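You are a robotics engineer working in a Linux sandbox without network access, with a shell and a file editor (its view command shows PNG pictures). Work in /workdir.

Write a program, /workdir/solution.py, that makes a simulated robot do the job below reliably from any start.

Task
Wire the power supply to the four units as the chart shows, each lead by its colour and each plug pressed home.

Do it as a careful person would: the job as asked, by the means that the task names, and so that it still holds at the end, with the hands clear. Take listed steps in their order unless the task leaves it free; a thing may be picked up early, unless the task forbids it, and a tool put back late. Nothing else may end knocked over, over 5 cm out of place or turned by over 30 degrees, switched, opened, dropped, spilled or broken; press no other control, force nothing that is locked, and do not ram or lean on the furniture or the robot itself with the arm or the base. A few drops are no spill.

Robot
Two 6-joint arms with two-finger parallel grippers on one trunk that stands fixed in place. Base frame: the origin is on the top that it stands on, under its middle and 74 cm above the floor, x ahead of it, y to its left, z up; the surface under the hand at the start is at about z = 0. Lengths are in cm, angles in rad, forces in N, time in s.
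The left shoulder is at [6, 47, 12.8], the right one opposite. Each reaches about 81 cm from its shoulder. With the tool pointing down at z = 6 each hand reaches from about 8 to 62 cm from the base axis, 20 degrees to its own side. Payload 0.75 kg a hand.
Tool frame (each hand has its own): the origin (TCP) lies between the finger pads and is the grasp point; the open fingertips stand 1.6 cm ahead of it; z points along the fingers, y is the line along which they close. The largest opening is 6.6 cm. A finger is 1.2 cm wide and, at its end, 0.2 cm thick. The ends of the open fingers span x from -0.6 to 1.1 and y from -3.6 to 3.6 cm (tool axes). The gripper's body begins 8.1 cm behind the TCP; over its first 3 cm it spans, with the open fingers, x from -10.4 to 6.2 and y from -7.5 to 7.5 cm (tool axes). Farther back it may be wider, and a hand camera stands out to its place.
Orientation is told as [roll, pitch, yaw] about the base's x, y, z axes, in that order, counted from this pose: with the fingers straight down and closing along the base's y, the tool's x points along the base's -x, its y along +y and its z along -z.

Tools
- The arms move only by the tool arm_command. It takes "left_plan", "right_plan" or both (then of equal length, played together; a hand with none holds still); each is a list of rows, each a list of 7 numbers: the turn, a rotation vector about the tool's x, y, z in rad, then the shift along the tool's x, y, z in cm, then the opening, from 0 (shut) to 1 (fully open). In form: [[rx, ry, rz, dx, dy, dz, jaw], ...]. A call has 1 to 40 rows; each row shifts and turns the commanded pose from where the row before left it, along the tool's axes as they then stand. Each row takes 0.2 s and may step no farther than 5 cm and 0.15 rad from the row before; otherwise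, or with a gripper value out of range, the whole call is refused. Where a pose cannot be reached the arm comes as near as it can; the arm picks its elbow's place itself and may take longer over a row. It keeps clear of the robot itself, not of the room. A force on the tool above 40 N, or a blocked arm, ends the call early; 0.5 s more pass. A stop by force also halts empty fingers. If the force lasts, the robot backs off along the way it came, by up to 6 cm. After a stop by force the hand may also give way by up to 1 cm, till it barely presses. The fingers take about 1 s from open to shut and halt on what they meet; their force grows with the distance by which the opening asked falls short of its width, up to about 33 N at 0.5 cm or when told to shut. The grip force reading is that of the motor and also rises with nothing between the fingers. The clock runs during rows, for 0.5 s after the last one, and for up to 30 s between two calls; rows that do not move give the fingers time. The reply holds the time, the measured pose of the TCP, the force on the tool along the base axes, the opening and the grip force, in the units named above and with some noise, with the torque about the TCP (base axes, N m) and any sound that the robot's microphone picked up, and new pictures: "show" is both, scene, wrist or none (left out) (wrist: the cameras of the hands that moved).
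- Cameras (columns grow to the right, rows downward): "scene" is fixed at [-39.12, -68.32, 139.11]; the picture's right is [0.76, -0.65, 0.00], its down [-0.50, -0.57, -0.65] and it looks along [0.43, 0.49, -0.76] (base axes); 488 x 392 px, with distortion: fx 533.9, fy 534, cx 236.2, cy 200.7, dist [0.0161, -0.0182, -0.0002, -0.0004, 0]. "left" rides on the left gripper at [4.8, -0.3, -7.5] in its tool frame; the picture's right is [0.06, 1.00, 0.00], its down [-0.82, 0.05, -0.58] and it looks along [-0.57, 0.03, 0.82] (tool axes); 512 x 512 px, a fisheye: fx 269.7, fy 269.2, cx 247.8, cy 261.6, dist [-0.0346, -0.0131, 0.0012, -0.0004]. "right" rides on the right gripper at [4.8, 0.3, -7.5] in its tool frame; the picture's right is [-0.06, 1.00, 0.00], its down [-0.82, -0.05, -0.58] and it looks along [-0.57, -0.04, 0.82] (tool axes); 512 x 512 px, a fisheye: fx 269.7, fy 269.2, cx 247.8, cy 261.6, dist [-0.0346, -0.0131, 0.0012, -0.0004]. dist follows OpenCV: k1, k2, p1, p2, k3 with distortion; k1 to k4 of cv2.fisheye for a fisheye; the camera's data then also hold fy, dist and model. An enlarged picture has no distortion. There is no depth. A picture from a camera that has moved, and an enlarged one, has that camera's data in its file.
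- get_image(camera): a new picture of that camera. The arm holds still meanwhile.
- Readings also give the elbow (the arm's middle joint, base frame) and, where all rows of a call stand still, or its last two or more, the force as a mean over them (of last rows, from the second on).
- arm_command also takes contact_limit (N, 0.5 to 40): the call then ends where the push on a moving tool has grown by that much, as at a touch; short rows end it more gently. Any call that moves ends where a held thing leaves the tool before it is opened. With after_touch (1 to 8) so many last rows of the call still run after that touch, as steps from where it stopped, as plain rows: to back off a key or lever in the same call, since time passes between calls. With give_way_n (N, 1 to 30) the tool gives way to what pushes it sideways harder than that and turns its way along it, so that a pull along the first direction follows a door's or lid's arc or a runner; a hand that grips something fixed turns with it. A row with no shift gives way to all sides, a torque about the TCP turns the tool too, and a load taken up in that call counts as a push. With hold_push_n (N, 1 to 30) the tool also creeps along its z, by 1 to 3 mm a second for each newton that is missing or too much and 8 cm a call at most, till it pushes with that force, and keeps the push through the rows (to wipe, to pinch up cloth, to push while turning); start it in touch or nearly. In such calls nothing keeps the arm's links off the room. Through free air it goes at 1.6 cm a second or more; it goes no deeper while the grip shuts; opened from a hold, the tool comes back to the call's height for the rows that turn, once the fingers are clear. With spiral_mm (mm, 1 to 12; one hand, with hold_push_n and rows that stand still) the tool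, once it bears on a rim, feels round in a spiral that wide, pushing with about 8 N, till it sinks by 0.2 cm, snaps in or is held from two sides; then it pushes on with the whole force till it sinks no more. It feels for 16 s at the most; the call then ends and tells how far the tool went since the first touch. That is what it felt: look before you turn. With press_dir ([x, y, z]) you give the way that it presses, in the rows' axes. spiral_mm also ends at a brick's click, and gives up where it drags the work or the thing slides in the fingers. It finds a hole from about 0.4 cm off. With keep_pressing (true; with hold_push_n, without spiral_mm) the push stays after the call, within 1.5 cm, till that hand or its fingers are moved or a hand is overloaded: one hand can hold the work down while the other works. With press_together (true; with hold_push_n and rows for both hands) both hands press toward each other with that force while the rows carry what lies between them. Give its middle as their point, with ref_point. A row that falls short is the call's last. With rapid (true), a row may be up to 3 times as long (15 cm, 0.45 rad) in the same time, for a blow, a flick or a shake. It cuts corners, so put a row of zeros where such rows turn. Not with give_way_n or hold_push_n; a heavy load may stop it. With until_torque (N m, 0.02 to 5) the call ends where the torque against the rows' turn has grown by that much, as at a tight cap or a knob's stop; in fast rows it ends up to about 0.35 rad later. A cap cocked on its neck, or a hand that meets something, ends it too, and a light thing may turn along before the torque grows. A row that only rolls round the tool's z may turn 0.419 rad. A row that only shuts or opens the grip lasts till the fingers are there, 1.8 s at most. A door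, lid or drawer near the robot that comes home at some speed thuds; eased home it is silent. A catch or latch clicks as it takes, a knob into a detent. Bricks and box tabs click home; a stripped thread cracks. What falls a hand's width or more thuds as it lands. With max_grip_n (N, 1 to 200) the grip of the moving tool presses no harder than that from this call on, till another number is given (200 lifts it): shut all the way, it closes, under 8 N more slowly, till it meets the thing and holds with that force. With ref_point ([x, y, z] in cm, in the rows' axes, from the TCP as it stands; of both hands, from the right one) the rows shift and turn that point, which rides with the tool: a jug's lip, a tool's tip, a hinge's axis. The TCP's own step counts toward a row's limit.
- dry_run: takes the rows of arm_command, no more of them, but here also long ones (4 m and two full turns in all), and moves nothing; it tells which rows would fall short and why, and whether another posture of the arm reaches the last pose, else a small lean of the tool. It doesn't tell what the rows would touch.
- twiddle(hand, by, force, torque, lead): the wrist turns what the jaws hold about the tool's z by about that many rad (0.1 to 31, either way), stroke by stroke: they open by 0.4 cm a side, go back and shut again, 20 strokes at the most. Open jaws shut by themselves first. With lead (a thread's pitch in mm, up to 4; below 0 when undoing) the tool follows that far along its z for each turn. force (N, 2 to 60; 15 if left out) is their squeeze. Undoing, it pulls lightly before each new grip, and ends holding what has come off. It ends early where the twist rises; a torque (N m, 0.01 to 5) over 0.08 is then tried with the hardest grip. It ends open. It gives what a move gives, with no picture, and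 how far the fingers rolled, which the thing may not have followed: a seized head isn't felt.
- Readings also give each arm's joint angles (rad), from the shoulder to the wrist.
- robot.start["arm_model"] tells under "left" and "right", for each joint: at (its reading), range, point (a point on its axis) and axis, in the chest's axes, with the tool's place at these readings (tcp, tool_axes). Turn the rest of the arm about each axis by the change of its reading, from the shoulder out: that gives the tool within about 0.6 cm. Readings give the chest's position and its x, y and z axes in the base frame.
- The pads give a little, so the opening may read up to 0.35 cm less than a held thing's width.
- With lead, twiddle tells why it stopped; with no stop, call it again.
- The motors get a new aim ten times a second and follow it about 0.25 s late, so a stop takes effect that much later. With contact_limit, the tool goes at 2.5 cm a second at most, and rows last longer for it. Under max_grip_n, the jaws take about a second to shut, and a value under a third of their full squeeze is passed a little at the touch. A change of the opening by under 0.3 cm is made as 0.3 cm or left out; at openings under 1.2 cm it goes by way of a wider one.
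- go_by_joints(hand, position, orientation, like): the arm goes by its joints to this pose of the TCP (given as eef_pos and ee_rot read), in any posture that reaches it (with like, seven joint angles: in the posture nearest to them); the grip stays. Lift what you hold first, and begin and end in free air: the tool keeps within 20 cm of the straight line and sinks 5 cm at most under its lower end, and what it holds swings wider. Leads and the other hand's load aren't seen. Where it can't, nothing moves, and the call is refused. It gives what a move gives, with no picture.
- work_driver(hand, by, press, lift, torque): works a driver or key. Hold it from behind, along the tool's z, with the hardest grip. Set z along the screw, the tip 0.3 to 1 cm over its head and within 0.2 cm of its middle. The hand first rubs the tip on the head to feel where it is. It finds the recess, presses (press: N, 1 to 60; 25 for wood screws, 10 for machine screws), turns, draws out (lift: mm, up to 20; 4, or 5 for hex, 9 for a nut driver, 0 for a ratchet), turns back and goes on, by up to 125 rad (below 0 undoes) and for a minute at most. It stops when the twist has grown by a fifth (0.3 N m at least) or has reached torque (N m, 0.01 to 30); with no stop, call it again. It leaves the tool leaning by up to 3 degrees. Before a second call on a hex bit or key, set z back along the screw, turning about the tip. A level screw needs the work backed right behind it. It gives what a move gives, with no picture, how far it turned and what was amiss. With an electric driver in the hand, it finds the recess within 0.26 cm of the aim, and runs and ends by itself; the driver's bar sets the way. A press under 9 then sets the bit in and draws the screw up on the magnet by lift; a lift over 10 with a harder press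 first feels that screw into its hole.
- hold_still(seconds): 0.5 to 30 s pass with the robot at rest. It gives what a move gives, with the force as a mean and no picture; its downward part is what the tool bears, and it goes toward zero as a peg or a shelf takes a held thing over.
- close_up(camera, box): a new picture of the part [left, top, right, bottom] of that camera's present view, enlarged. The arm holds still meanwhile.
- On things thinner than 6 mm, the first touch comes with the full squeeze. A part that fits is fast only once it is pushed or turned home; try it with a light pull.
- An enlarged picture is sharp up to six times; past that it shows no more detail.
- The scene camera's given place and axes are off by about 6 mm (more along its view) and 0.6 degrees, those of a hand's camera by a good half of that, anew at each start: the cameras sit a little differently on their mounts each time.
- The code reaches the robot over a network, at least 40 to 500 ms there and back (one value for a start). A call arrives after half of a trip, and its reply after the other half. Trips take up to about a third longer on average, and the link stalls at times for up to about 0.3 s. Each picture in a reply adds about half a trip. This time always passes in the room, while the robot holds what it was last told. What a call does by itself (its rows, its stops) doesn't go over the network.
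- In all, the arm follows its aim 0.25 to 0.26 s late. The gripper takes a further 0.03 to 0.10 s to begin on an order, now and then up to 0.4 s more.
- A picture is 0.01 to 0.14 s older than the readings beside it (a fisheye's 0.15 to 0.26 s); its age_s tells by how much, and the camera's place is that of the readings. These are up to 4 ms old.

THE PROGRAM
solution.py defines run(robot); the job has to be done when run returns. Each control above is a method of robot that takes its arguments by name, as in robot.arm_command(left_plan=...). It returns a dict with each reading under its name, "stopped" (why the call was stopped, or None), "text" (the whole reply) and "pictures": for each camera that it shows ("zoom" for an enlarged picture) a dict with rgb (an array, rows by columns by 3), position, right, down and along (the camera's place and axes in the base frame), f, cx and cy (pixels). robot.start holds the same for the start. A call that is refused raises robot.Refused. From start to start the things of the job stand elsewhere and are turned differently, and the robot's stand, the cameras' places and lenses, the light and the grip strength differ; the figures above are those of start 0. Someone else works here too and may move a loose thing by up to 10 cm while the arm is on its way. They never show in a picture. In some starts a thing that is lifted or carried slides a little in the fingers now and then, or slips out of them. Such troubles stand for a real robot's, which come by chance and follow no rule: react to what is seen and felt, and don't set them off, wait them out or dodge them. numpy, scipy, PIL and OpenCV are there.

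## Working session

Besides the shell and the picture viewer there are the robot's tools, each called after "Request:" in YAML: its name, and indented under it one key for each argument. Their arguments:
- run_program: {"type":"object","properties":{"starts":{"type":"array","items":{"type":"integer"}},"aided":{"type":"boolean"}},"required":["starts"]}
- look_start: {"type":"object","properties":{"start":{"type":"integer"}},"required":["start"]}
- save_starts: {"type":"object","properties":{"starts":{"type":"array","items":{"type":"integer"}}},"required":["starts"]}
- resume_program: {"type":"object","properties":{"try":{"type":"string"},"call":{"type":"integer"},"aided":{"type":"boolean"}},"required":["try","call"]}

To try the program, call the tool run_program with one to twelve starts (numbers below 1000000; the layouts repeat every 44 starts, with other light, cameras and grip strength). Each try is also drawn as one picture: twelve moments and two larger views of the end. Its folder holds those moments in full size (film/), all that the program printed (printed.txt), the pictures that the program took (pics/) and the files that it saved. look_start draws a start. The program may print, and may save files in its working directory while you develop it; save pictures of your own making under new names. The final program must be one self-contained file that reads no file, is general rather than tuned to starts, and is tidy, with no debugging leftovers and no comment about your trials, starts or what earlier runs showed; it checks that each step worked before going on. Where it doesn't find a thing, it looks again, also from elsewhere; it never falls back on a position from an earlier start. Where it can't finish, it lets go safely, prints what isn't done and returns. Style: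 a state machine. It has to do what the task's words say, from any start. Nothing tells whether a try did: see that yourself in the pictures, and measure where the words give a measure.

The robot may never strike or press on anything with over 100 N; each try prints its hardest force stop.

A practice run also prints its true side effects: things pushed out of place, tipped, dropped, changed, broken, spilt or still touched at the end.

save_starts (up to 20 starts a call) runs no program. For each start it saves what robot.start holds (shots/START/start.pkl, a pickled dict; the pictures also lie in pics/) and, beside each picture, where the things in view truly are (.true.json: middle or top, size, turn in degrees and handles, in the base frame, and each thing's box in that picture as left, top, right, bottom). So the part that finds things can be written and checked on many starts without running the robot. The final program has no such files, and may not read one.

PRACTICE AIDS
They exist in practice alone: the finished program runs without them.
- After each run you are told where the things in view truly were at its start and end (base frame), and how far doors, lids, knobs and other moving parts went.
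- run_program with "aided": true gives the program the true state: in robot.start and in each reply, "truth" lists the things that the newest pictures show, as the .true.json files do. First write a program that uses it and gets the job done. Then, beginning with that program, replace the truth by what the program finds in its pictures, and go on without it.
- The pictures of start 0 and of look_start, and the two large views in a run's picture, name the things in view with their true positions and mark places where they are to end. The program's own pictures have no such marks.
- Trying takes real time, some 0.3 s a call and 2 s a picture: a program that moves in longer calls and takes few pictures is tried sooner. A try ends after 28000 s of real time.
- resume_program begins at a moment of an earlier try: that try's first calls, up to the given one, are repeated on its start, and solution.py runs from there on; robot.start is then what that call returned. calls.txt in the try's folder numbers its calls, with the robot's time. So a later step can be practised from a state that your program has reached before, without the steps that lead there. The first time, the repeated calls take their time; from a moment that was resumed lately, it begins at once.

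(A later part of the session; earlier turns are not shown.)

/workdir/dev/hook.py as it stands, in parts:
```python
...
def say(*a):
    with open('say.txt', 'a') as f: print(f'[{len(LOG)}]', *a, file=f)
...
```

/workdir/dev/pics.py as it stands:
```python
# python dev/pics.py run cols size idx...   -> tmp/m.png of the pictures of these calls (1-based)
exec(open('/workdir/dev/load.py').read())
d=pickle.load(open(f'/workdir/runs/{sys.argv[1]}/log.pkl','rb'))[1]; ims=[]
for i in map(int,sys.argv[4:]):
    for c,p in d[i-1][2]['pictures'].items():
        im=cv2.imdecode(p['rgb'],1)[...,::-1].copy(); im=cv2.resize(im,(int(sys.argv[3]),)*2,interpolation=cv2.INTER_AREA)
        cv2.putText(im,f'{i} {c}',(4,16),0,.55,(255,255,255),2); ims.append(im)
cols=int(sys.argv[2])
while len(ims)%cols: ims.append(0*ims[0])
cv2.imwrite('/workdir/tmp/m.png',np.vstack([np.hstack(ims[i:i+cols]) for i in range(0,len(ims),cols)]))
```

Request:
run_program:
  starts: [0,2,5,8,13,19,1,16]
  aided: true

```text
start 0: the program ran to its end; ended at 323 s after 227 calls; force stops 0; side effects: none; picture: runs/021_start0/film.png
truly, at the start (base frame, cm): red lead middle [23.8, -3.0, 0.3]; red plug middle [15.3, 0.2, 0.7], turned 83.0 degrees; red plug middle [14.7, -4.0, 0.7], turned 83.0 degrees; blue lead middle [23.9, 32.6, 0.4]; blue plug middle [15.9, 37.9, 0.7], turned 68.0 degrees; blue plug middle [15.3, 33.8, 0.7], turned 67.0 degrees; yellow lead middle [25.4, 27.7, 0.4]; yellow plug middle [16.4, 27.5, 0.6], turned 105.0 degrees; yellow plug middle [17.3, 23.6, 0.6], turned 103.0 degrees; green lead middle [44.6, -19.1, 0.3]; green plug middle [35.4, -18.9, 0.7], turned 102.0 degrees; green plug middle [36.3, -23.0, 0.7], turned 102.0 degrees; machine base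 middle [32.8, 13.7, 2.3], turned -90.0 degrees; wiring chart middle [59.2, 21.9, 13.3], turned -89.0 degrees; new temperature probe middle [31.6, -31.8, 2.8], turned -90.0 degrees; probe holder middle [31.6, -31.8, 1.2], turned -90.0 degrees
truly, at the end (base frame, cm): red lead middle [35.2, 8.7, 8.1]; red plug middle [28.6, 10.5, 6.0], turned 105.0 degrees; red plug middle [33.1, -0.8, 1.6], turned 167.0 degrees; blue lead middle [14.1, 22.8, 0.3]; blue plug middle [17.7, 31.4, 0.7], turned -10.0 degrees; blue plug middle [13.4, 31.8, 0.7], turned -10.0 degrees; yellow lead middle [24.0, 0.2, 6.5]; yellow plug middle [22.2, 8.4, 0.9], turned -57.0 degrees; yellow plug middle [28.6, 3.9, 6.0], turned -70.0 degrees; green lead middle [44.6, -19.1, 0.3]; green plug middle [35.4, -18.9, 0.7], turned 102.0 degrees; green plug middle [36.3, -23.0, 0.7], turned 102.0 degrees; machine base middle [32.8, 13.8, 2.3], turned -90.0 degrees; wiring chart middle [59.2, 21.9, 13.3], turned -89.0 degrees; new temperature probe middle [31.6, -31.8, 2.8], turned -90.0 degrees; probe holder middle [31.6, -31.8, 1.2], turned -90.0 degrees

start 2: the program ran to its end; ended at 292 s after 167 calls; force stops 0; side effects: none; picture: runs/021_start2/film.png
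truly, at the start (base frame, cm): red lead middle [29.2, 0.1, 0.3]; red plug middle [20.5, 2.8, 0.7], turned 86.0 degrees; red plug middle [20.2, -1.4, 0.7], turned 86.0 degrees; blue lead middle [29.8, 47.1, 0.3]; blue plug middle [21.0, 44.4, 0.7], turned 121.0 degrees; blue plug middle [23.2, 40.8, 0.7], turned 121.0 degrees; yellow lead middle [30.9, 31.7, 0.3]; yellow plug middle [21.8, 32.3, 0.7], turned 100.0 degrees; yellow plug middle [22.5, 28.2, 0.7], turned 100.0 degrees; green lead middle [32.4, -10.9, 0.3]; green plug middle [23.8, -7.6, 0.7], turned 83.0 degrees; green plug middle [23.3, -11.8, 0.7], turned 82.0 degrees; machine base middle [36.9, 12.3, 2.3], turned -92.0 degrees; wiring chart middle [61.5, 1.6, 13.3], turned -97.0 degrees; new temperature probe middle [33.9, -33.1, 2.8], turned -92.0 degrees; probe holder middle [33.9, -33.1, 1.2], turned -92.0 degrees
truly, at the end (base frame, cm): red lead middle [35.1, 16.4, 12.4]; red plug middle [32.6, 9.2, 6.0], turned -59.0 degrees; red plug middle [42.5, 22.0, 6.0], turned 27.0 degrees; blue lead middle [29.8, 47.1, 0.3]; blue plug middle [21.0, 44.4, 0.7], turned 121.0 degrees; blue plug middle [23.2, 40.8, 0.7], turned 121.0 degrees; yellow lead middle [30.9, 31.7, 0.3]; yellow plug middle [21.8, 32.3, 0.7], turned 100.0 degrees; yellow plug middle [22.5, 28.2, 0.7], turned 100.0 degrees; green lead middle [32.4, -10.9, 0.3]; green plug middle [23.8, -7.6, 0.7], turned 83.0 degrees; green plug middle [23.3, -11.8, 0.7], turned 82.0 degrees; machine base middle [36.9, 12.3, 2.3], turned -92.0 degrees; head cover middle [31.2, -53.3, 6.7], turned -92.0 degrees; new temperature probe middle [33.9, -33.1, 2.8], turned -92.0 degrees; probe holder middle [33.9, -33.1, 1.2], turned -92.0 degrees

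start 5: the program ran to its end; ended at 340 s after 226 calls; force stops 0; side effects: none; picture: runs/021_start5/film.png
truly, at the start (base frame, cm): red lead middle [25.1, -0.5, 0.3]; red plug middle [16.0, 0.1, 0.7], turned 100.0 degrees; red plug middle [16.7, -4.0, 0.7], turned 99.0 degrees; blue lead middle [32.4, 45.5, 0.3]; blue plug middle [23.3, 46.5, 0.7], turned 98.0 degrees; blue plug middle [23.9, 42.3, 0.7], turned 98.0 degrees; yellow lead middle [37.6, 33.2, 0.3]; yellow plug middle [28.8, 35.5, 0.7], turned 89.0 degrees; yellow plug middle [28.7, 31.3, 0.7], turned 89.0 degrees; green lead middle [38.9, -16.1, 0.3]; green plug middle [29.8, -15.2, 0.7], turned 98.0 degrees; green plug middle [30.3, -19.4, 0.7], turned 98.0 degrees; head cover middle [31.2, -52.1, 6.7], turned -89.0 degrees; new temperature probe middle [33.0, -31.9, 2.8], turned -89.0 degrees; probe holder middle [33.0, -31.9, 1.2], turned -89.0 degrees; steamer head leaflet middle [63.1, -52.0, 13.3], turned -89.0 degrees
truly, at the end (base frame, cm): red lead middle [34.7, 17.0, 12.1]; red plug middle [39.1, 23.7, 6.0], turned -147.0 degrees; red plug middle [29.8, 10.5, 6.0], turned -61.0 degrees; blue lead middle [32.4, 45.5, 0.3]; blue plug middle [23.3, 46.5, 0.7], turned 98.0 degrees; blue plug middle [23.9, 42.3, 0.7], turned 98.0 degrees; yellow lead middle [37.6, 33.2, 0.3]; yellow plug middle [28.8, 35.5, 0.7], turned 89.0 degrees; yellow plug middle [28.7, 31.3, 0.7], turned 89.0 degrees; green lead middle [38.9, -16.1, 0.3]; green plug middle [29.8, -15.2, 0.7], turned 98.0 degrees; green plug middle [30.3, -19.4, 0.7], turned 98.0 degrees; machine base middle [34.0, 13.7, 2.3], turned -90.0 degrees; head cover middle [31.2, -52.1, 6.7], turned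 -89.0 degrees; wiring chart middle [57.4, 7.6, 13.3], turned -89.0 degrees; new temperature probe middle [33.0, -31.9, 2.8], turned -89.0 degrees
CARRY: the left arm has no free way

start 8: the program ran to its end; ended at 467 s after 294 calls; force stops 0; side effects: none; picture: runs/021_start8/film.png
truly, at the start (base frame, cm): red lead middle [18.8, -7.0, 0.3]; red plug middle [10.2, -4.1, 0.7], turned 84.0 degrees; red plug middle [9.8, -8.2, 0.7], turned 84.0 degrees; blue lead middle [36.5, 41.9, 0.3]; blue plug middle [29.3, 45.6, 0.7], turned 59.0 degrees; blue plug middle [27.1, 42.1, 0.7], turned 59.0 degrees; yellow lead middle [17.3, 25.0, 0.3]; yellow plug middle [9.2, 29.4, 0.7], turned 75.0 degrees; yellow plug middle [8.2, 25.3, 0.7], turned 75.0 degrees; green lead middle [27.3, -14.0, 0.3]; green plug middle [18.4, -11.6, 0.7], turned 88.0 degrees; green plug middle [18.3, -15.8, 0.7], turned 88.0 degrees; machine base middle [25.7, 13.4, 2.3], turned -84.0 degrees; wiring chart middle [50.2, 20.5, 13.3], turned -78.0 degrees; new temperature probe middle [29.2, -32.0, 2.8], turned -84.0 degrees; probe holder middle [29.2, -32.0, 1.2], turned -84.0 degrees
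truly, at the end (base frame, cm): red lead middle [18.1, 3.8, 7.3]; red plug middle [22.0, 9.6, 6.0], turned -26.0 degrees; red plug middle [10.6, 9.7, 1.1], turned 53.0 degrees; blue plug middle [29.3, 45.6, 0.7], turned 59.0 degrees; yellow lead middle [27.5, 6.3, 7.7]; yellow plug middle [33.1, -3.4, 1.6], turned 173.0 degrees; yellow plug middle [31.3, 10.7, 6.0], turned -118.0 degrees; green lead middle [27.3, -14.0, 0.3]; green plug middle [18.4, -11.6, 0.7], turned 88.0 degrees; green plug middle [18.3, -15.8, 0.7], turned 88.0 degrees; machine base middle [25.8, 13.3, 2.3], turned -83.0 degrees; head cover middle [29.4, -52.3, 6.7], turned -84.0 degrees; wiring chart middle [50.2, 20.5, 13.3], turned -78.0 degrees; new temperature probe middle [29.2, -32.0, 2.8], turned -84.0 degrees; probe holder middle [29.2, -32.0, 1.2], turned -84.0 degrees; steamer head leaflet middle [61.2, -49.1, 13.3], turned -84.0 degrees
PICK: the left arm was stopped
PICK: the left arm was stopped
RECOVER: the left arm was stopped
RECOVER: the left arm was stopped
RECOVER: the left arm was stopped
RECOVER: the left arm was stopped
RECOVER: the left arm was stopped
RECOVER: the left arm was stopped
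RECOVER: the left arm was stopped
RECOVER: the left arm was stopped
RECOVER: the left arm was stopped
RECOVER: the left arm was stopped
RECOVER: the left arm was stopped

start 13: the program ran to its end; ended at 592 s after 352 calls; force stops 18, the hardest at 69 N; side effects: rack base is still touched; picture: runs/021_start13/film.png
truly, at the start (base frame, cm): red lead middle [41.5, -7.6, 0.3]; red plug middle [32.6, -9.6, 0.7], turned 116.0 degrees; red plug middle [34.4, -13.4, 0.7], turned 116.0 degrees; blue lead middle [51.9, 36.5, 0.3]; blue plug middle [42.8, 36.2, 0.7], turned 106.0 degrees; blue plug middle [43.9, 32.1, 0.7], turned 106.0 degrees; yellow lead middle [37.9, 25.7, 0.3]; yellow plug middle [32.3, 33.0, 0.7], turned 51.0 degrees; yellow plug middle [29.7, 29.7, 0.7], turned 51.0 degrees; green lead middle [38.5, -26.4, 0.3]; green plug middle [30.8, -21.4, 0.7], turned 70.0 degrees; green plug middle [29.3, -25.3, 0.7], turned 70.0 degrees; machine base middle [38.7, 7.4, 2.3], turned -96.0 degrees; wiring chart middle [62.5, -1.1, 13.3], turned -100.0 degrees; new temperature probe middle [32.4, -37.6, 2.8], turned -96.0 degrees; probe holder middle [32.4, -37.6, 1.2], turned -96.0 degrees
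truly, at the end (base frame, cm): red lead middle [43.0, -7.8, 0.3]; red plug middle [34.4, -7.7, 0.7], turned 109.0 degrees; red plug middle [35.3, -14.2, 0.7], turned 112.0 degrees; blue lead middle [51.9, 36.5, 0.3]; blue plug middle [42.8, 36.2, 0.7], turned 106.0 degrees; blue plug middle [43.9, 32.1, 0.7], turned 106.0 degrees; yellow lead middle [37.9, 25.7, 0.3]; yellow plug middle [32.3, 33.0, 0.7], turned 51.0 degrees; yellow plug middle [29.7, 29.7, 0.7], turned 51.0 degrees; green lead middle [38.5, -26.4, 0.3]; green plug middle [30.8, -21.4, 0.7], turned 70.0 degrees; green plug middle [29.3, -25.3, 0.7], turned 70.0 degrees; machine base middle [38.7, 7.5, 2.3], turned -96.0 degrees; probe holder middle [32.4, -37.6, 1.2], turned -96.0 degrees; wiring chart middle [62.5, -1.1, 13.3], turned -100.0 degrees; head cover middle [28.3, -57.5, 6.7], turned -96.0 degrees
RAISE_BASE: the left arm was stopped
RELAY: the right arm was stopped
RELAY: the right arm was stopped
RAISE_BASE: the left arm was stopped
RELAY: the right arm was stopped
RELAY: the right arm was stopped
RAISE_BASE: the left arm was stopped
RELAY: the right arm was stopped
RELAY: the right arm was stopped
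RAISE_BASE: the left arm was stopped
RELAY: the right arm was stopped
RELAY: the right arm was stopped
RAISE_BASE: the left arm was stopped
RELAY: the right arm was stopped
RELAY: the right arm was stopped
RAISE_BASE: the left arm was stopped
RELAY: the right arm was stopped
RELAY: the right arm was stopped

start 19: the program ran to its end; ended at 257 s after 175 calls; force stops 0; side effects: none; picture: runs/021_start19/film.png
truly, at the start (base frame, cm): red lead middle [26.9, 2.1, 0.3]; red plug middle [19.6, 7.6, 0.7], turned 66.0 degrees; red plug middle [17.9, 3.7, 0.7], turned 66.0 degrees; blue lead middle [27.2, 36.7, 0.3]; blue plug middle [20.2, 42.6, 0.7], turned 63.0 degrees; blue plug middle [18.3, 38.9, 0.7], turned 63.0 degrees; yellow lead middle [24.3, 26.3, 0.3]; yellow plug middle [16.4, 24.8, 0.7], turned 95.0 degrees; yellow plug middle [16.8, 20.7, 0.7], turned 95.0 degrees; green lead middle [40.5, -17.4, 0.3]; green plug middle [32.1, -13.8, 0.7], turned 80.0 degrees; green plug middle [31.4, -17.9, 0.7], turned 80.0 degrees; machine base middle [36.8, 13.5, 2.3], turned -88.0 degrees; wiring chart middle [62.8, 8.9, 13.3], turned -92.0 degrees; new temperature probe middle [37.2, -32.0, 2.8], turned -88.0 degrees; probe holder middle [37.2, -32.0, 1.2], turned -88.0 degrees
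truly, at the end (base frame, cm): red lead middle [36.3, 18.4, 13.1]; red plug middle [32.7, 10.2, 6.0], turned 94.0 degrees; red plug middle [41.7, 23.7, 6.0], turned 149.0 degrees; blue lead middle [27.2, 36.7, 0.3]; blue plug middle [20.2, 42.6, 0.7], turned 63.0 degrees; blue plug middle [18.3, 38.9, 0.7], turned 63.0 degrees; yellow lead middle [24.3, 26.3, 0.3]; yellow plug middle [16.4, 24.8, 0.7], turned 95.0 degrees; yellow plug middle [16.8, 20.7, 0.7], turned 95.0 degrees; green lead middle [40.5, -17.4, 0.3]; green plug middle [32.1, -13.8, 0.7], turned 80.0 degrees; green plug middle [31.4, -17.9, 0.7], turned 80.0 degrees; machine base middle [36.8, 13.6, 2.3], turned -88.0 degrees; head cover middle [36.0, -52.3, 6.7], turned -88.0 degrees; new temperature probe middle [37.2, -32.0, 2.8], turned -88.0 degrees; probe holder middle [37.2, -32.0, 1.2], turned -88.0 degrees

start 1: the program ran to its end; ended at 227 s after 123 calls; force stops 0; side effects: none; picture: runs/021_start1/film.png
truly, at the start (base frame, cm): red lead middle [42.6, -5.3, 0.3]; red plug middle [33.7, -3.2, 0.7], turned 90.0 degrees; red plug middle [33.7, -7.4, 0.7], turned 90.0 degrees; blue lead middle [16.4, 31.6, 0.8]; blue plug middle [11.5, 31.3, 0.7], turned 63.0 degrees; blue plug middle [9.6, 27.6, 0.7], turned 63.0 degrees; yellow lead middle [29.1, 38.9, 0.3]; yellow plug middle [19.9, 39.0, 0.7], turned 103.0 degrees; yellow plug middle [20.9, 34.9, 0.7], turned 103.0 degrees; green lead middle [35.9, -22.0, 0.3]; green plug middle [28.5, -16.6, 0.7], turned 67.0 degrees; green plug middle [26.9, -20.4, 0.7], turned 67.0 degrees; machine base middle [31.2, 13.8, 2.3], turned -84.0 degrees; wiring chart middle [55.0, 17.6, 13.3], turned -76.0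 degrees; new temperature probe middle [34.4, -31.6, 2.8], turned -84.0 degrees; probe holder middle [34.4, -31.6, 1.2], turned -84.0 degrees
truly, at the end (base frame, cm): red lead middle [42.6, -5.3, 0.3]; red plug middle [33.7, -3.2, 0.7], turned 90.0 degrees; red plug middle [33.7, -7.4, 0.7], turned 90.0 degrees; blue lead middle [16.4, 31.6, 0.8]; blue plug middle [11.5, 31.3, 0.7], turned 63.0 degrees; blue plug middle [9.6, 27.6, 0.7], turned 63.0 degrees; yellow lead middle [20.9, 0.5, 7.6]; yellow plug middle [28.0, 3.5, 6.0], turned -54.0 degrees; yellow plug middle [15.8, 8.8, 1.1], turned 30.0 degrees; green lead middle [29.9, 2.4, 10.7]; green plug middle [37.4, 4.5, 6.0], turned -138.0 degrees; green plug middle [25.4, -4.3, 1.5], turned 5.0 degrees; machine base middle [31.2, 13.8, 2.3], turned -84.0 degrees; wiring chart middle [55.0, 17.6, 13.3], turned -76.0 degrees; new temperature probe middle [34.4, -31.6, 2.8], turned -84.0 degrees; probe holder middle [34.4, -31.6, 1.2], turned -84.0 degrees

start 16: the program ran to its end; ended at 830 s after 390 calls; force stops 0; side effects: none; picture: runs/021_start16/film.png
truly, at the start (base frame, cm): red lead middle [44.5, -14.4, 0.3]; red plug middle [36.7, -9.5, 0.7], turned 71.0 degrees; red plug middle [35.4, -13.5, 0.7], turned 71.0 degrees; blue lead middle [40.1, 38.1, 0.3]; blue plug middle [32.2, 42.6, 0.7], turned 74.0 degrees; blue plug middle [31.0, 38.7, 0.7], turned 73.0 degrees; yellow lead middle [46.0, 33.3, 0.6]; yellow plug middle [38.6, 28.5, 0.6], turned -63.0 degrees; yellow plug middle [40.2, 27.2, 0.7], turned -38.0 degrees; green lead middle [46.6, -23.3, 0.3]; green plug middle [42.9, -14.7, 0.7], turned 60.0 degrees; green plug middle [40.8, -18.3,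 0.7], turned 60.0 degrees; machine base middle [38.5, 11.0, 2.3], turned -96.0 degrees; wiring chart middle [61.0, -5.4, 13.3], turned -97.0 degrees; new temperature probe middle [32.1, -34.0, 2.8], turned -96.0 degrees; probe holder middle [32.1, -34.0, 1.2], turned -96.0 degrees
truly, at the end (base frame, cm): red lead middle [44.5, -14.4, 0.3]; red plug middle [36.7, -9.5, 0.7], turned 71.0 degrees; red plug middle [35.4, -13.5, 0.7], turned 71.0 degrees; blue lead middle [40.1, 38.1, 0.3]; blue plug middle [32.2, 42.6, 0.7], turned 74.0 degrees; blue plug middle [31.0, 38.7, 0.7], turned 73.0 degrees; yellow lead middle [46.3, 33.2, 0.6]; yellow plug middle [38.9, 28.1, 0.7], turned -63.0 degrees; yellow plug middle [40.4, 27.2, 0.8], turned -37.0 degrees; green lead middle [46.6, -23.3, 0.3]; green plug middle [42.9, -14.7, 0.7], turned 60.0 degrees; green plug middle [40.8, -18.3, 0.7], turned 60.0 degrees; new temperature probe middle [32.1, -34.0, 2.8], turned -96.0 degrees; probe holder middle [32.1, -34.0, 1.2], turned -96.0 degrees; wiring chart middle [61.0, -5.4, 13.3], turned -97.0 degrees; head cover middle [27.9, -53.9, 6.7], turned -96.0 degrees
PICK: the left arm was stopped
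FIND_PLUGS: no loose yellow plug is to be seen
FIND_PLUGS: no loose yellow plug is to be seen
FIND_PLUGS: no loose yellow plug is to be seen
FIND_PLUGS: no loose yellow plug is to be seen
FIND_PLUGS: no loose yellow plug is to be seen
FIND_PLUGS: no loose yellow plug is to be seen
FIND_PLUGS: no loose yellow plug is to be seen
```

```bash
cd /workdir; cat > dev/brief.sh <<'EOF'
#!/bin/bash
# brief trace of a run
grep -E "plan (left|right)|SETBACK|landing|landed|pecked|seated|picked|== regrip|Error|Trace|traced|raised|base (up|down|before)|snaps" /workdir/runs/$1/say.txt | sed -e "s/'stops so far[^']*',\? \?//" -e "s/snaps.*wall/wall/" | cut -c1-${2:-190}
EOF
for s in 0 2 5 19 1; do echo "--- $s"; dev/brief.sh 021_start$s; done
```

```text
--- 0
[42]   traced 3333331233333220000000023333 under 9 foot 1.5
[42] plan left -105 cost 5.4 yellow [17.71 23.47  0.6 ] [ 4.13 13.14  0.64]  LIFT right [ 9.9  -8.24  4.94]
[53]   picked 1.15 [-0.28  0.01  1.08] ax[-0.94  0.01 -0.35] s0.97
[54]    base before [([32.8, 13.7, 2.3], -90.0, 0)] TRUE [16.1, 27.5, 0.7] y107 t90 [17.2, 24.2, 3.9] y103 t90
[68]   raised [ 0.63 -0.04  1.64] [-4.8, -17.4, -18.2] 5.58
[69]    base up [([33.1, 13.7, 3.1], -89.0, 5)] TRUE [16.0, 27.5, 0.7] y107 t90 [17.1, 24.1, 3.9] y103 t90
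[81]    base down [([32.8, 13.7, 2.3], -90.0, 0)] TRUE [12.6, 29.3, 0.7] y16 t90 [4.0, 12.6, 0.8] y97 t85
[85] plan left 52 cost 4.6 yellow [ 4.49 12.6   0.83] HEATER  
[102]   picked 1.15 [0.28 0.04 1.2 ] ax[0.74 0.01 0.67] s0.97
[106]   landing [12.67 13.24  0.64] ax[-0.87  0.5   0.  ] s0.00
[107]    landed [([32.8, 13.7, 2.3], -90.0, 0)] TRUE [22.2, 2.2, 1.9] y-110 t38 [28.7, 4.1, 13.3] y-70 t2
[118]   pecked 0.25
[132]   seated HEATER [29.22  3.63  5.88] ax[-0.04 -0.02 -1.  ] s0.94 gap -0.06 dist 17 TRUE [22.6, 1.6, 1.4] y-96 t57 [28.7, 3.8, 6.0] y-70 t0
[142]   traced 3333320000121222233332333313 under 4 foot -1.6
[142] plan right 52 cost 3.9 red [15.25 -4.    0.7 ] [  5.29 -12.88   0.64]  LIFT left [-9.9 -7.9  5. ]
[154]   picked 1.15 [ 0.07 -0.02  1.41] ax[0.83 0.   0.56] s0.97
[155]    base before [([32.8, 13.7, 2.3], -90.0, 0)] TRUE [15.3, 0.3, 0.6] y83 t90 [14.3, -4.5, 3.1] y82 t91
[168]   raised [0.57 0.03 1.74] [-5.2, 2.4, -18.0] 5.58
[169]    base up [([33.0, 13.7, 3.2], -90.0, 6)] TRUE [15.3, 0.3, 0.6] y83 t90 [14.3, -4.5, 3.2] y83 t91
[181]    base down [([32.8, 13.8, 2.3], -90.0, 0)] TRUE [12.8, 1.3, 0.7] y33 t90 [5.0, -12.9, 0.7] y97 t90
[185] plan right 52 cost 8.0 red [13.32  1.44  0.35] LAMP  
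[196]   picked 1.14 [ 0.   -0.17  1.33] ax[ 0.81 -0.    0.59] s0.97
[199]   landing [33.91 -8.14  0.64] ax[ 0.26 -0.97  0.  ] s0.00
[200]    landed [([32.8, 13.8, 2.3], -90.0, 0)] TRUE [28.4, 10.1, 13.5] y105 t2 [33.8, -0.8, 1.5] y-153 t52
[215]   pecked 0.33
[227]   seated LAMP [29.15 10.51  5.92] ax[-0.14 -0.05 -0.99] s0.94 gap -0.01 dist 16 TRUE [28.6, 10.5, 6.0] y105 t0 [33.1, -0.8, 1.6] y167 t51
[227] wall 1117
--- 2
[40]   traced 3333300000000000122222233333 under 12 foot 2.2
[40] plan right 90 cost 4.5 red [20.42  2.74  0.65] [  7.57 -16.45   0.64]  LIFT left [-9.9 -7.9  5. ]
[55]   picked 1.15 [0.25 0.01 1.11] ax[ 1. -0.  0.] s0.91
[56]    base before [([36.9, 12.3, 2.3], -92.0, 0)] TRUE [20.3, 2.2, 2.7] y86 t90 [20.2, -1.4, 0.7] y86 t90
[69]   raised [ 0.55 -0.02  1.74] [-7.4, 6.5, -15.6] 5.59
[70]    base up [([37.2, 12.3, 3.2], -92.0, 6)] TRUE [20.3, 2.3, 2.8] y86 t90 [20.2, -1.5, 0.7] y86 t90
[82]    base down [([36.9, 12.3, 2.3], -92.0, 0)] TRUE [8.0, -16.3, 0.8] y135 t83 [7.0, -7.2, 0.7] y53 t90
[86] plan left 44 cost 4.2 red [  7.75 -16.41   0.66] LAMP  
[98]   picked 1.15 [0.06 0.12 1.33] ax[0.71 0.   0.7 ] s0.97
[102]   landing [15.93 18.56  0.64] ax[-0.87  0.5   0.  ] s0.00
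[103]    landed [([36.9, 12.3, 2.3], -92.0, 0)] TRUE [32.8, 9.5, 13.7] y-58 t2 [20.2, 12.7, 1.5] y68 t52
[113]   pecked 0.36
[125]   seated LAMP [32.3   8.98  5.95] ax[ 0.08  0.06 -1.  ] s0.90 gap 0.01 dist 17 TRUE [32.6, 9.2, 6.0] y-58 t1 [20.4, 12.2, 1.0] y38 t74
[129] plan left 52 cost 2.8 red [20.12 12.14  1.07] A  
[143]   picked 1.13 [-0.01  0.01  1.28] ax[0.81 0.   0.58] s0.96
[155]   pecked 0.56
[167]   seated A [42.26 21.9   6.02] ax[ 0.    0.02 -1.  ] s0.97 gap 0.08 dist 17 TRUE [32.6, 9.2, 6.0] y-59 t1 [42.5, 22.0, 6.0] y27 t0
[167] wall 799
--- 5
[40]   traced 3333332000000022233333333333 under 8 foot 0.9
[40] plan right 90 cost 3.8 red [15.99  0.18  0.68] [  6.14 -16.33   0.64]  LIFT left [-9.9 -7.9  5. ]
[52]   picked 1.15 [0.14 0.08 0.97] ax[ 1.    0.01 -0.06] s0.89
[53]    base before [([33.9, 13.6, 2.3], -89.0, 0)] TRUE [15.9, -0.4, 3.2] y100 t91 [16.7, -4.1, 0.7] y99 t90
[66]   raised [0.53 0.03 1.62] [-5.5, 2.1, -16.0] 5.58
[67]    base up [([34.1, 13.7, 3.1], -89.0, 5)] TRUE [15.9, -0.4, 3.2] y100 t91 [16.7, -4.2, 0.7] y99 t90
[79]    base down [([34.0, 13.7, 2.3], -90.0, 0)] TRUE [6.5, -16.4, 0.7] y136 t86 [4.9, -12.3, 0.7] y86 t90
[83] plan left 52 cost 4.8 red [  6.32 -16.36   0.43] LAMP  
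[95]   picked 1.15 [ 0.13 -0.09  1.18] ax[ 0.84 -0.    0.54] s0.96
[95] !! SETBACK carry the left arm has no free way []
[107] plan left 52 cost 4.5 red [  9.55 -10.13   0.67] LAMP  
[118]   picked 1.15 [0.12 0.07 1.23] ax[ 0.84 -0.    0.55] s0.97
[122]   landing [13.38 19.77  0.64] ax[-0.87  0.5   0.  ] s0.00
[123]    landed [([34.0, 13.7, 2.3], -90.0, 0)] TRUE [22.0, 8.6, 1.9] y-112 t38 [29.7, 10.8, 13.3] y-63 t4
[134]   pecked 0.45
[146]   seated LAMP [29.75 10.25  5.97] ax[ 0.08  0.05 -1.  ] s0.97 gap 0.03 dist 17 TRUE [22.5, 8.3, 1.4] y-102 t56 [29.8, 10.5, 6.0] y-60 t1
[154] plan left 52 cost 5.1 red [22.5   8.26  1.4 ] A  
[172]   picked 1.19 [ 0.15 -0.13  1.28] ax[0.8 0.  0.6] s0.96
[185]   pecked 0.38
[198]   seated A [39.3  23.72  6.1 ] ax[ 0.08 -0.17 -0.98] s0.97 gap 0.18 dist 17 TRUE [39.1, 23.7, 6.0] y-147 t1 [29.8, 10.5, 6.0] y-60 t2
[198] == regrip red t=312 wall=876
[201]   seated A [39.41 23.33  5.9 ] ax[-0.03  0.1  -0.99] s0.97 gap -0.04 dist 18 TRUE [39.1, 23.7, 6.0] y-147 t1 [29.8, 10.5, 6.0] y-60 t2
[204]   seated A [39.31 23.47  5.89] ax[ 0.02 -0.02 -1.  ] s0.97 gap -0.05 dist 15 TRUE [39.1, 23.7, 6.0] y-147 t1 [29.8, 10.5, 6.0] y-60 t2
[209]   seated A [39.36 23.39  5.92] ax[-0.01  0.05 -1.  ] s0.97 gap -0.03 dist 11 TRUE [39.1, 23.7, 6.0] y-147 t1 [29.8, 10.5, 6.0] y-60 t2
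[226]   seated A [39.4  23.52  5.98] ax[ 0.02 -0.03 -1.  ] s0.97 gap 0.03 dist 18 TRUE [39.1, 23.7, 6.0] y-147 t1 [29.8, 10.5, 6.0] y-61 t2
[226] wall 956
--- 19
[38]   traced 3333333333333333001333333333 under 3 foot -0.9
[48]   traced 3333333331122000000023333333 under 8 foot 1.8
[48] plan right 90 cost 4.7 red [18.2   3.77  0.64] [ 11.49 -11.52   0.64]  LIFT left [-9.9 -7.9  5. ]
[61]   picked 1.14 [0.06 0.05 1.07] ax[ 1.   -0.    0.05] s0.93
[62]    base before [([36.8, 13.5, 2.3], -88.0, 0)] TRUE [19.6, 7.6, 0.7] y66 t90 [17.8, 3.0, 2.7] y66 t90
[75]   raised [0.56 0.03 1.65] [-7.4, 5.7, -17.5] 5.59
[76]    base up [([37.0, 13.6, 3.2], -88.0, 6)] TRUE [19.6, 7.6, 0.7] y66 t90 [17.8, 3.0, 2.7] y66 t90
[88]    base down [([36.8, 13.6, 2.3], -88.0, 0)] TRUE [17.3, 8.8, 0.7] y29 t90 [11.7, -11.5, 0.7] y125 t90
[92] plan left 52 cost 4.4 red [ 11.72 -11.67   0.65] A  
[104]   picked 1.14 [0.02 0.11 1.44] ax[0.81 0.   0.58] s0.97
[107]   landing [36.98 41.87  0.64] ax[-0.26  0.97  0.  ] s0.00
[108]    landed [([36.8, 13.6, 2.3], -88.0, 0)] TRUE [38.6, 36.2, 1.9] y37 t38 [41.6, 23.5, 13.7] y150 t1
[119]   pecked 0.38
[131]   seated A [41.9  23.59  5.92] ax[-0.02 -0.04 -1.  ] s0.89 gap -0.02 dist 17 TRUE [39.3, 36.1, 1.1] y50 t65 [41.7, 23.7, 6.0] y149 t0
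[135] plan left 52 cost 3.2 red [39.49 35.97  0.98] LAMP  
[152]   picked 1.17 [0.07 0.   1.08] ax[0.72 0.01 0.7 ] s0.96
[164]   pecked 0.52
[175]   seated LAMP [33.   10.2   5.85] ax[-0.1  -0.08 -0.99] s0.97 gap -0.09 dist 17 TRUE [32.7, 10.2, 6.0] y94 t0 [41.7, 23.7, 6.0] y149 t0
[175] wall 718
--- 1
[40]   traced 3333333333333333333333333333 under 0 foot -6.6
[44] plan left 52 cost 5.4 yellow [20.78 38.64  0.77] HEATER  
[55]   picked 1.15 [0.18 0.11 1.27] ax[0.82 0.   0.57] s0.97
[59]   landing [12.03 12.53  0.64] ax[-0.87  0.5   0.  ] s0.00
[60]    landed [([31.2, 13.8, 2.3], -84.0, 0)] TRUE [28.0, 3.9, 13.2] y-59 t3 [15.8, 9.2, 1.7] y45 t44
[69]   pecked 0.49
[81]   seated HEATER [28.4   2.9   5.96] ax[ 0.1   0.07 -0.99] s0.91 gap 0.02 dist 16 TRUE [28.0, 3.5, 6.0] y-54 t0 [15.8, 8.7, 1.1] y34 t65
[86] plan right 52 cost 8.0 green [ 28.8  -17.     0.46] D  
[97]   picked 1.15 [-0.03 -0.01  1.93] ax[ 0.8 -0.   0.6] s0.96
[100]   landing [24.46 -9.58  0.64] ax[-0.71 -0.71  0.  ] s0.00
[101]    landed [([31.2, 13.8, 2.3], -84.0, 0)] TRUE [37.4, 4.0, 13.9] y-137 t7 [25.5, -4.3, 1.6] y7 t50
[111]   pecked 0.79
[123]   seated D [37.82  3.97  6.04] ax[-0.01 -0.03 -1.  ] s0.96 gap 0.09 dist 24 TRUE [37.4, 4.5, 6.0] y-138 t1 [25.4, -4.3, 1.5] y5 t52
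[123] wall 653
```

```bash
cd /workdir && for s in 8 13 16; do echo "--- $s"; dev/brief.sh 021_start$s 300 | head -42; done
```

```text
--- 8
[38]   traced 3333333220000000000000333333 under 14 foot 2.3
[38] plan left -90 cost 7.5 yellow [ 8.32 25.45  0.67] [22.06 47.13  0.64]  LIFT right [ 9.9 -7.9  5. ]
[50]   picked 1.15 [-0.08  0.14  1.13] ax[-1.    0.01 -0.1 ] s0.97
[51]    base before [([25.7, 13.4, 2.3], -84.0, 0)] TRUE [9.2, 29.4, 0.7] y77 t90 [8.2, 25.8, 4.2] y75 t90
[64]   raised [0.6  0.04 1.64] [-7.4, -21.0, -17.0] 5.59
[65]    base up [([26.0, 13.4, 3.2], -83.0, 5)] TRUE [8.9, 29.7, 0.7] y73 t90 [8.2, 25.8, 4.2] y75 t90
[77]    base down [([25.8, 13.3, 2.3], -83.0, 0)] TRUE [14.3, 38.3, 0.7] y-28 t90 [23.0, 44.0, 0.6] y75 t90
[81] plan left -90 cost 6.3 yellow [23.08 44.28  0.62] [ 6.5  25.02  0.64]  
[93] !! SETBACK pick the left arm was stopped ['stopped in row 4 (left hand): the held thing left the tool; the commanded pose is now the measured one']
[101] plan left -90 cost 6.3 yellow [22.94 43.94  0.62] [ 6.4  25.07  0.64]  
[113]   picked 1.15 [-0.07  0.02  1.19] ax[-1.    0.   -0.05] s0.96
[128]   seated PUMP None dist 25 TRUE [29.3, 45.6, 0.7] y59 t90 [27.6, 41.9, 0.7] y57 t90
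[131]   seated PUMP None dist 25 TRUE [29.3, 45.6, 0.7] y59 t90 [27.6, 41.9, 0.7] y57 t90
[134]   seated PUMP None dist 25 TRUE [29.3, 45.6, 0.7] y59 t90 [27.6, 41.9, 0.7] y57 t90
[138] plan left 52 cost 7.1 yellow [ 6.46 24.89  0.93] HEATER  
[139] !! SETBACK pick the left arm was stopped ["left hand out of reach, approached as far as the arm can: row 20 (row 20: the arm would meet the robot's body; short by 0.3 cm and 0.07 rad)"]
[142] !! SETBACK recover the left arm was stopped ["left hand out of reach, approached as far as the arm can: row 1 (row 1: the arm would meet the robot's body; short by 0.8 cm and 0.0 rad)"]
[145] !! SETBACK recover the left arm was stopped ["left hand out of reach, approached as far as the arm can: row 1 (row 1: the arm would meet the robot's body; short by 1.3 cm and 0.0 rad)"]
[148] !! SETBACK recover the left arm was stopped ["left hand out of reach, approached as far as the arm can: row 1 (row 1: the arm would meet the robot's body; short by 1.1 cm and 0.0 rad)"]
[151] !! SETBACK recover the left arm was stopped ["left hand out of reach, approached as far as the arm can: row 1 (row 1: the arm would meet the robot's body; short by 1.1 cm and 0.0 rad)"]
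[154] !! SETBACK recover the left arm was stopped ["left hand out of reach, approached as far as the arm can: row 1 (row 1: the arm would meet the robot's body; short by 0.9 cm and 0.0 rad)"]
[157] !! SETBACK recover the left arm was stopped ["left hand out of reach, approached as far as the arm can: row 1 (row 1: the arm would meet the robot's body; short by 1.2 cm and 0.0 rad)"]
[160] !! SETBACK recover the left arm was stopped ["left hand out of reach, approached as far as the arm can: row 1 (row 1: the arm would meet the robot's body; short by 1.3 cm and 0.0 rad)"]
[163] !! SETBACK recover the left arm was stopped ["left hand out of reach, approached as far as the arm can: row 1 (row 1: the arm would meet the robot's body; short by 1.0 cm and 0.0 rad)"]
[166] !! SETBACK recover the left arm was stopped ["left hand out of reach, approached as far as the arm can: row 1 (row 1: the arm would meet the robot's body; short by 1.2 cm and 0.0 rad)"]
[169] !! SETBACK recover the left arm was stopped ["left hand out of reach, approached as far as the arm can: row 1 (row 1: the arm would meet the robot's body; short by 1.2 cm and 0.0 rad)"]
[172] !! SETBACK recover the left arm was stopped ["left hand out of reach, approached as far as the arm can: row 1 (row 1: the arm would meet the robot's body; short by 0.9 cm and 0.0 rad)"]
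[180] plan left 58 cost 7.2 yellow [ 6.39 24.91  0.97] C  
[192]   picked 1.15 [0.11 0.03 1.77] ax[ 0.87 -0.    0.5 ] s0.86
[195]   landing [36.37 -7.48  0.64] ax[ 0.26 -0.97  0.  ] s0.00
[196]    landed [([25.8, 13.3, 2.3], -83.0, 0)] TRUE [31.7, -1.2, 1.8] y137 t42 [31.7, 11.3, 13.0] y-119 t3
[206]   pecked 0.46
[219]   seated C [31.46 10.82  6.02] ax[ 0.03  0.05 -1.  ] s0.97 gap 0.08 dist 25 TRUE [32.0, -1.0, 1.9] y174 t40 [31.3, 10.7, 6.0] y-118 t0
[224] plan left 58 cost 6.0 red [10.42 -3.92  0.69] LAMP  
[236]   picked 1.15 [ 0.15 -0.01  1.34] ax[ 0.87 -0.    0.49] s0.97
[240]   landing [ 5.71 19.28  0.64] ax[-0.87  0.5   0.  ] s0.00
[241]    landed [([25.8, 13.3, 2.3], -83.0, 0)] TRUE [22.3, 9.8, 13.0] y-29 t5 [10.4, 9.9, 1.5] y79 t54
[251]   pecked 0.06
[261]   pecked -0.09
[267]   pecked -0.00
[283]   pecked 0.43
[294]   seated LAMP [22.21  9.75  6.03] ax[-0.01 -0.   -1.  ] s0.92 gap 0.09 dist 17 TRUE [22.0, 9.6, 6.0] y-26 t2 [10.6, 9.7, 1.1] y53 t67
--- 13
[41]   traced 3333300000000000333333333333 under 11 foot 1.1
[41] plan right 105 cost 5.7 red [ 34.36 -13.81   0.66] [ 19.04 -18.05   0.64]  LIFT left [ 9.9  -2.44  4.94]
[55]   picked 1.15 [0.14 0.09 1.9 ] ax[ 0.96 -0.01 -0.26] s0.91
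[56]    base before [([38.7, 7.4, 2.3], -96.0, 0)] TRUE [32.6, -9.5, 0.7] y116 t90 [33.9, -13.8, 3.2] y116 t92
[68] !! SETBACK raise_base the left arm was stopped ['stopped in row 2 (left hand): the force on the tool passed its limit at 40 N (the readings are from after the stop); the commanded pose is now the measured one']
[72] !! SETBACK relay the right arm was stopped ['stopped in row 3 (right hand): the force on the tool passed its limit at 50 N (the readings are from after the stop) (hand on the other arm); the commanded pose is now the measured one']
[77] !! SETBACK relay the right arm was stopped ['stopped in row 3 (right hand): the force on the tool passed its limit at 69 N (the readings are from after the stop) (hand on the other arm); the commanded pose is now the measured one']
[88]    base down [([38.7, 7.5, 2.3], -96.0, 0)] TRUE [34.1, -7.8, 0.7] y113 t92 [34.9, -13.9, 0.7] y115 t90
[99]   traced 3333333333332221000000000023 under 11 foot 2.1
[99] plan right 105 cost 5.4 red [ 34.85 -14.36   0.69] [ 20.65 -16.27   0.64]  LIFT left [ 9.9  -2.44  4.94]
[110]   picked 1.15 [0.33 0.01 1.83] ax[ 0.96  0.   -0.27] s0.91
[111]    base before [([38.7, 7.5, 2.3], -96.0, 0)] TRUE [34.1, -7.8, 0.7] y113 t92 [34.7, -14.1, 3.5] y114 t91
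[123] !! SETBACK raise_base the left arm was stopped ['stopped in row 2 (left hand): the force on the tool passed its limit at 40 N (the readings are from after the stop); the commanded pose is now the measured one']
[126] !! SETBACK relay the right arm was stopped ['stopped in row 10 (right hand): the force on the tool passed its limit at 45 N (the readings are from after the stop) (hand on the other arm); the commanded pose is now the measured one']
[131] !! SETBACK relay the right arm was stopped ['stopped in row 3 (right hand): the force on the tool passed its limit at 61 N (the readings are from after the stop) (hand on the other arm); the commanded pose is now the measured one']
[142]    base down [([38.7, 7.5, 2.3], -96.0, 0)] TRUE [34.2, -7.8, 0.7] y113 t91 [35.0, -14.0, 0.7] y114 t90
[153]   traced 3333333333333221000000000033 under 10 foot 1.3
[153] plan right 105 cost 5.4 red [ 34.85 -14.48   0.71] [ 20.73 -16.3    0.64]  LIFT left [ 9.9  -2.44  4.94]
[164]   picked 1.15 [0.23 0.12 1.94] ax[ 0.96 -0.   -0.28] s0.89
[165]    base before [([38.7, 7.5, 2.3], -96.0, 0)] TRUE [34.2, -7.8, 0.7] y113 t91 [34.8, -14.1, 3.5] y114 t91
[177] !! SETBACK raise_base the left arm was stopped ['stopped in row 2 (left hand): the force on the tool passed its limit at 40 N (the readings are from after the stop); the commanded pose is now the measured one']
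[180] !! SETBACK relay the right arm was stopped ['stopped in row 10 (right hand): the force on the tool passed its limit at 47 N (the readings are from after the stop) (hand on the other arm); the commanded pose is now the measured one']
[185] !! SETBACK relay the right arm was stopped ['stopped in row 3 (right hand): the force on the tool passed its limit at 68 N (the readings are from after the stop) (hand on the other arm); the commanded pose is now the measured one']
[196]    base down [([38.7, 7.5, 2.3], -96.0, 0)] TRUE [34.3, -7.7, 0.7] y109 t91 [35.1, -14.1, 0.7] y113 t90
[207]   traced 3333333333333321000000000023 under 11 foot 2.2
[207] plan right 105 cost 5.4 red [ 35.04 -14.58   0.76] [ 20.8  -16.4    0.64]  LIFT left [ 9.9  -2.44  4.94]
[218]   picked 1.15 [0.2  0.01 1.84] ax[ 0.97 -0.01 -0.26] s0.90
[219]    base before [([38.7, 7.5, 2.3], -96.0, 0)] TRUE [34.2, -7.7, 0.7] y109 t91 [34.8, -14.5, 3.3] y113 t92
[231] !! SETBACK raise_base the left arm was stopped ['stopped in row 2 (left hand): the force on the tool passed its limit at 40 N (the readings are from after the stop); the commanded pose is now the measured one']
[234] !! SETBACK relay the right arm was stopped ['stopped in row 10 (right hand): the force on the tool passed its limit at 45 N (the readings are from after the stop) (hand on the other arm); the commanded pose is now the measured one']
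[239] !! SETBACK relay the right arm was stopped ['stopped in row 3 (right hand): the force on the tool passed its limit at 60 N (the readings are from after the stop) (hand on the other arm); the commanded pose is now the measured one']
[249]    base down [([38.7, 7.5, 2.3], -96.0, 0)] TRUE [34.3, -7.7, 0.7] y110 t91 [35.3, -14.0, 0.7] y113 t90
[260]   traced 3333333333333321000000000033 under 10 foot 2.0
[260] plan right 105 cost 5.3 red [ 35.2  -14.52   0.78] [ 20.9  -16.35   0.64]  LIFT left [ 9.9  -2.44  4.94]
[271]   picked 1.15 [0.28 0.03 1.89] ax[ 0.96  0.01 -0.28] s0.89
[272]    base before [([38.7, 7.5, 2.3], -96.0, 0)] TRUE [34.3, -7.7, 0.7] y110 t91 [35.2, -14.0, 3.5] y113 t91
[285] !! SETBACK raise_base the left arm was stopped ['stopped in row 2 (left hand): the force on the tool passed its limit at 40 N (the readings are from after the stop); the commanded pose is now the measured one']
[288] !! SETBACK relay the right arm was stopped ['stopped in row 10 (right hand): the force on the tool passed its limit at 51 N (the readings are from after the stop) (hand on the other arm); the commanded pose is now the measured one']
[293] !! SETBACK relay the right arm was stopped ['stopped in row 3 (right hand): the force on the tool passed its limit at 62 N (the readings are from after the stop) (hand on the other arm); the commanded pose is now the measured one']
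[304]    base down [([38.7, 7.5, 2.3], -96.0, 0)] TRUE [34.3, -7.7, 0.7] y109 t91 [35.3, -14.1, 0.7] y114 t90
[315]   traced 3333333333333221000000000033 under 10 foot 2.1
[315] plan right 105 cost 5.4 red [ 35.24 -14.58   0.76] [ 20.92 -16.35   0.64]  LIFT left [ 9.9  -2.44  4.94]
--- 16
[36] plan left 64 cost 10.3 yellow [38.45 28.36  0.86] HEATER  
[47] !! SETBACK pick the left arm was stopped ['stopped in row 1 (left hand): the held thing left the tool; the commanded pose is now the measured one']
[102] !! SETBACK find_plugs no loose yellow plug is to be seen []
[150] !! SETBACK find_plugs no loose yellow plug is to be seen []
[198] !! SETBACK find_plugs no loose yellow plug is to be seen []
[246] !! SETBACK find_plugs no loose yellow plug is to be seen []
[294] !! SETBACK find_plugs no loose yellow plug is to be seen []
[342] !! SETBACK find_plugs no loose yellow plug is to be seen []
[390] !! SETBACK find_plugs no loose yellow plug is to be seen []
[390] wall 1714
```

```bash
cd /workdir && python dev/pics.py 021_start0 3 450 107 108 131 200 201 226 && cp tmp/m.png tmp/m0.png; grep -n "look\|note yellow\|loose\|grip\|==" runs/021_start16/say.txt | sed -n 18,50p | cut -c1-250; grep -E "^\[(5[5-9]|6[0-9]|7[0-9]|8[0-9])\]" runs/021_start13/say.txt | cut -c1-200
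```

```text
26:[28] == find_plugs yellow t=69 wall=137
27:[30] look left marks 15 tool [27.87 19.11 11.66] resid [0.05 0.03 0.03]
28:[32] look left marks 21 tool [22.19 12.9  13.58] resid [0.03 0.   0.07]
31:[32]   note yellow ['[38.14 28.1   1.39] ax[-0.89 -0.46  0.06] s0.88', '[39.66 26.83  1.58] ax[-0.63 -0.75  0.19] s0.85'] 2 TRUE [38.6, 28.5, 0.6] y-63 t90 [40.2, 27.2, 0.7] y-38 t95
33:[34] look left marks 14 tool [33.35 24.39 13.34] resid [ 0.02  0.05 -0.01]
34:[36] look left marks 15 tool [38.72 30.28 14.9 ] resid [-0.03 -0.04  0.06]
37:[36]   note yellow ['[38.45 28.36  0.86] ax[-0.89 -0.45 -0.04] s0.90', '[40.11 27.07  0.83] ax[-0.62 -0.78  0.06] s0.90'] 2 TRUE [38.6, 28.5, 0.6] y-63 t90 [40.2, 27.2, 0.7] y-38 t95
39:[36] == make_plan yellow t=86 wall=176
41:[36] == pick yellow t=86 wall=177
42:[38]   loose [38.42 28.81  1.29] ax[-0.92 -0.33  0.21] s0.80 inhand [-0.01  0.1   7.94] F 0.5 TRUE [38.6, 28.5, 0.6] y-63 t90 [40.2, 27.2, 0.7] y-38 t95
43:[40]   loose [38.43 28.45  0.64] ax[-0.86 -0.5  -0.09] s0.86 inhand [-0.04  0.07  5.72] F 0.5 TRUE [38.6, 28.5, 0.6] y-63 t90 [40.2, 27.2, 0.7] y-38 t95
44:[42]   loose [38.41 28.47  0.64] ax[-0.89 -0.45  0.  ] s0.81 inhand [ 0.3  -0.14  2.64] F -4.2 TRUE [38.6, 28.5, 0.6] y-63 t90 [40.2, 27.2, 0.7] y-38 t95
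45:[46]   loose [38.38 28.49  0.64] ax[-0.88 -0.48 -0.05] s0.84 inhand [0.09 0.21 1.84] F 1.7 TRUE [38.6, 28.5, 0.6] y-63 t90 [40.2, 27.2, 0.7] y-38 t95
47:[47] == recover yellow t=100 wall=210
49:[49]     grip 2.6 2.6 [39.06 29.33  2.44]
50:[50] == choose_lead yellow t=104 wall=225
51:[50] == find_plugs yellow t=104 wall=225
52:[53] look left marks 13 tool [41.67 27.96 13.7 ] resid [-0.    0.02  0.  ]
53:[55] look left marks 10 tool [32.91 28.04 12.38] resid [-0.03  0.04 -0.07]
56:[55]   note yellow [] 0 TRUE [38.9, 28.1, 0.7] y-63 t89 [40.4, 27.2, 0.8] y-37 t96
58:[57] look left marks 6 tool [37.25 30.85 11.54] resid [ 0.1  -0.   -0.05]
59:[59] look left marks 9 tool [44.97 33.05 12.76] resid [-0. -0. -0.]
62:[59]   note yellow [] 0 TRUE [38.9, 28.1, 0.7] y-63 t89 [40.4, 27.2, 0.8] y-37 t96
64:[61] look left marks 10 tool [32.98 36.36 10.57] resid [-0.05 -0.04  0.02]
65:[63] look left marks 13 tool [24.72 33.43 13.2 ] resid [-0.08 -0.01  0.02]
68:[63]   note yellow [] 0 TRUE [38.9, 28.1, 0.7] y-63 t89 [40.4, 27.2, 0.8] y-37 t96
70:[65] look left marks 24 tool [36.04 14.49 11.18] resid [ 0.04 -0.01  0.02]
71:[67] look left marks 26 tool [45.36 17.38 10.54] resid [ 0.01 -0.04  0.06]
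74:[67]   note yellow [] 0 TRUE [38.9, 28.1, 0.7] y-63 t89 [40.4, 27.2, 0.8] y-37 t96
76:[69] look left marks 0 tool [45.56 44.08 12.47] resid [ 0.  0. -0.]
77:[71] look left marks 0 tool [45.24 53.74 10.72] resid [ 0. -0.  0.]
80:[71]   note yellow [] 0 TRUE [38.9, 28.1, 0.7] y-63 t89 [40.4, 27.2, 0.8] y-37 t96
82:[73] look left marks 12 tool [27.42 19.44 10.7 ] resid [ 0.    0.04 -0.01]
[55]   picked 1.15 [0.14 0.09 1.9 ] ax[ 0.96 -0.01 -0.26] s0.91
[56]    base before [([38.7, 7.4, 2.3], -96.0, 0)] TRUE [32.6, -9.5, 0.7] y116 t90 [33.9, -13.8, 3.2] y116 t92
[56] == raise_base red t=117 wall=249
[58] look left marks 18 tool [35.07 -2.49 12.17] resid [-0.03 -0.03 -0.03]
[60] look left marks 13 tool [35.04 -2.69  8.09] resid [-0.02 -0.02 -0.07]
[65]     grip 0.0 5.58 [34.88 -2.55  4.97]
[68] !! SETBACK raise_base the left arm was stopped ['stops so far: 1, the hardest at 40 N', 'stopped in row 2 (left hand): the force on the tool passed its limit at 40 N (the readings are from after 
[68] == recover red t=134 wall=296
[69]     relax ['stops so far: 1, the hardest at 40 N'] [ 33.64 -14.95   4.36] [-1.9  1.2  2.7]
[70] == relay red t=136 wall=306
[72] !! SETBACK relay the right arm was stopped ['stops so far: 2, the hardest at 50 N', 'stopped in row 3 (right hand): the force on the tool passed its limit at 50 N (the readings are from after the
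[72] == recover red t=141 wall=330
[73]     relax ['stops so far: 2, the hardest at 50 N', "stopped in row 2 (right hand): the force on the tool changed by as much as was asked; the commanded pose now lies on the row's line, as far alo
[74] == relay red t=143 wall=340
[77] !! SETBACK relay the right arm was stopped ['stops so far: 3, the hardest at 69 N', 'stopped in row 3 (right hand): the force on the tool passed its limit at 69 N (the readings are from after the
[77] == recover red t=147 wall=356
[79]     relax ['stops so far: 3, the hardest at 69 N', "stopped in row 3 (right hand): the force on the tool changed by as much as was asked (hand on the other arm); the commanded pose now lies on th
[80]     grip 2.6 2.56 [ 34.62 -14.13   7.13]
[81] == lower_base red t=151 wall=373
[83]     relax ['stops so far: 3, the hardest at 69 N', "stopped in row 3 (left hand): the force on the tool changed by as much as was asked; the commanded pose now lies on the row's line, as far alon
[84]     grip 6.2 6.19 [34.71 -2.57  5.01]
[88]    base down [([38.7, 7.5, 2.3], -96.0, 0)] TRUE [34.1, -7.8, 0.7] y113 t92 [34.9, -13.9, 0.7] y115 t90
[88] == find_plugs red t=163 wall=398
```

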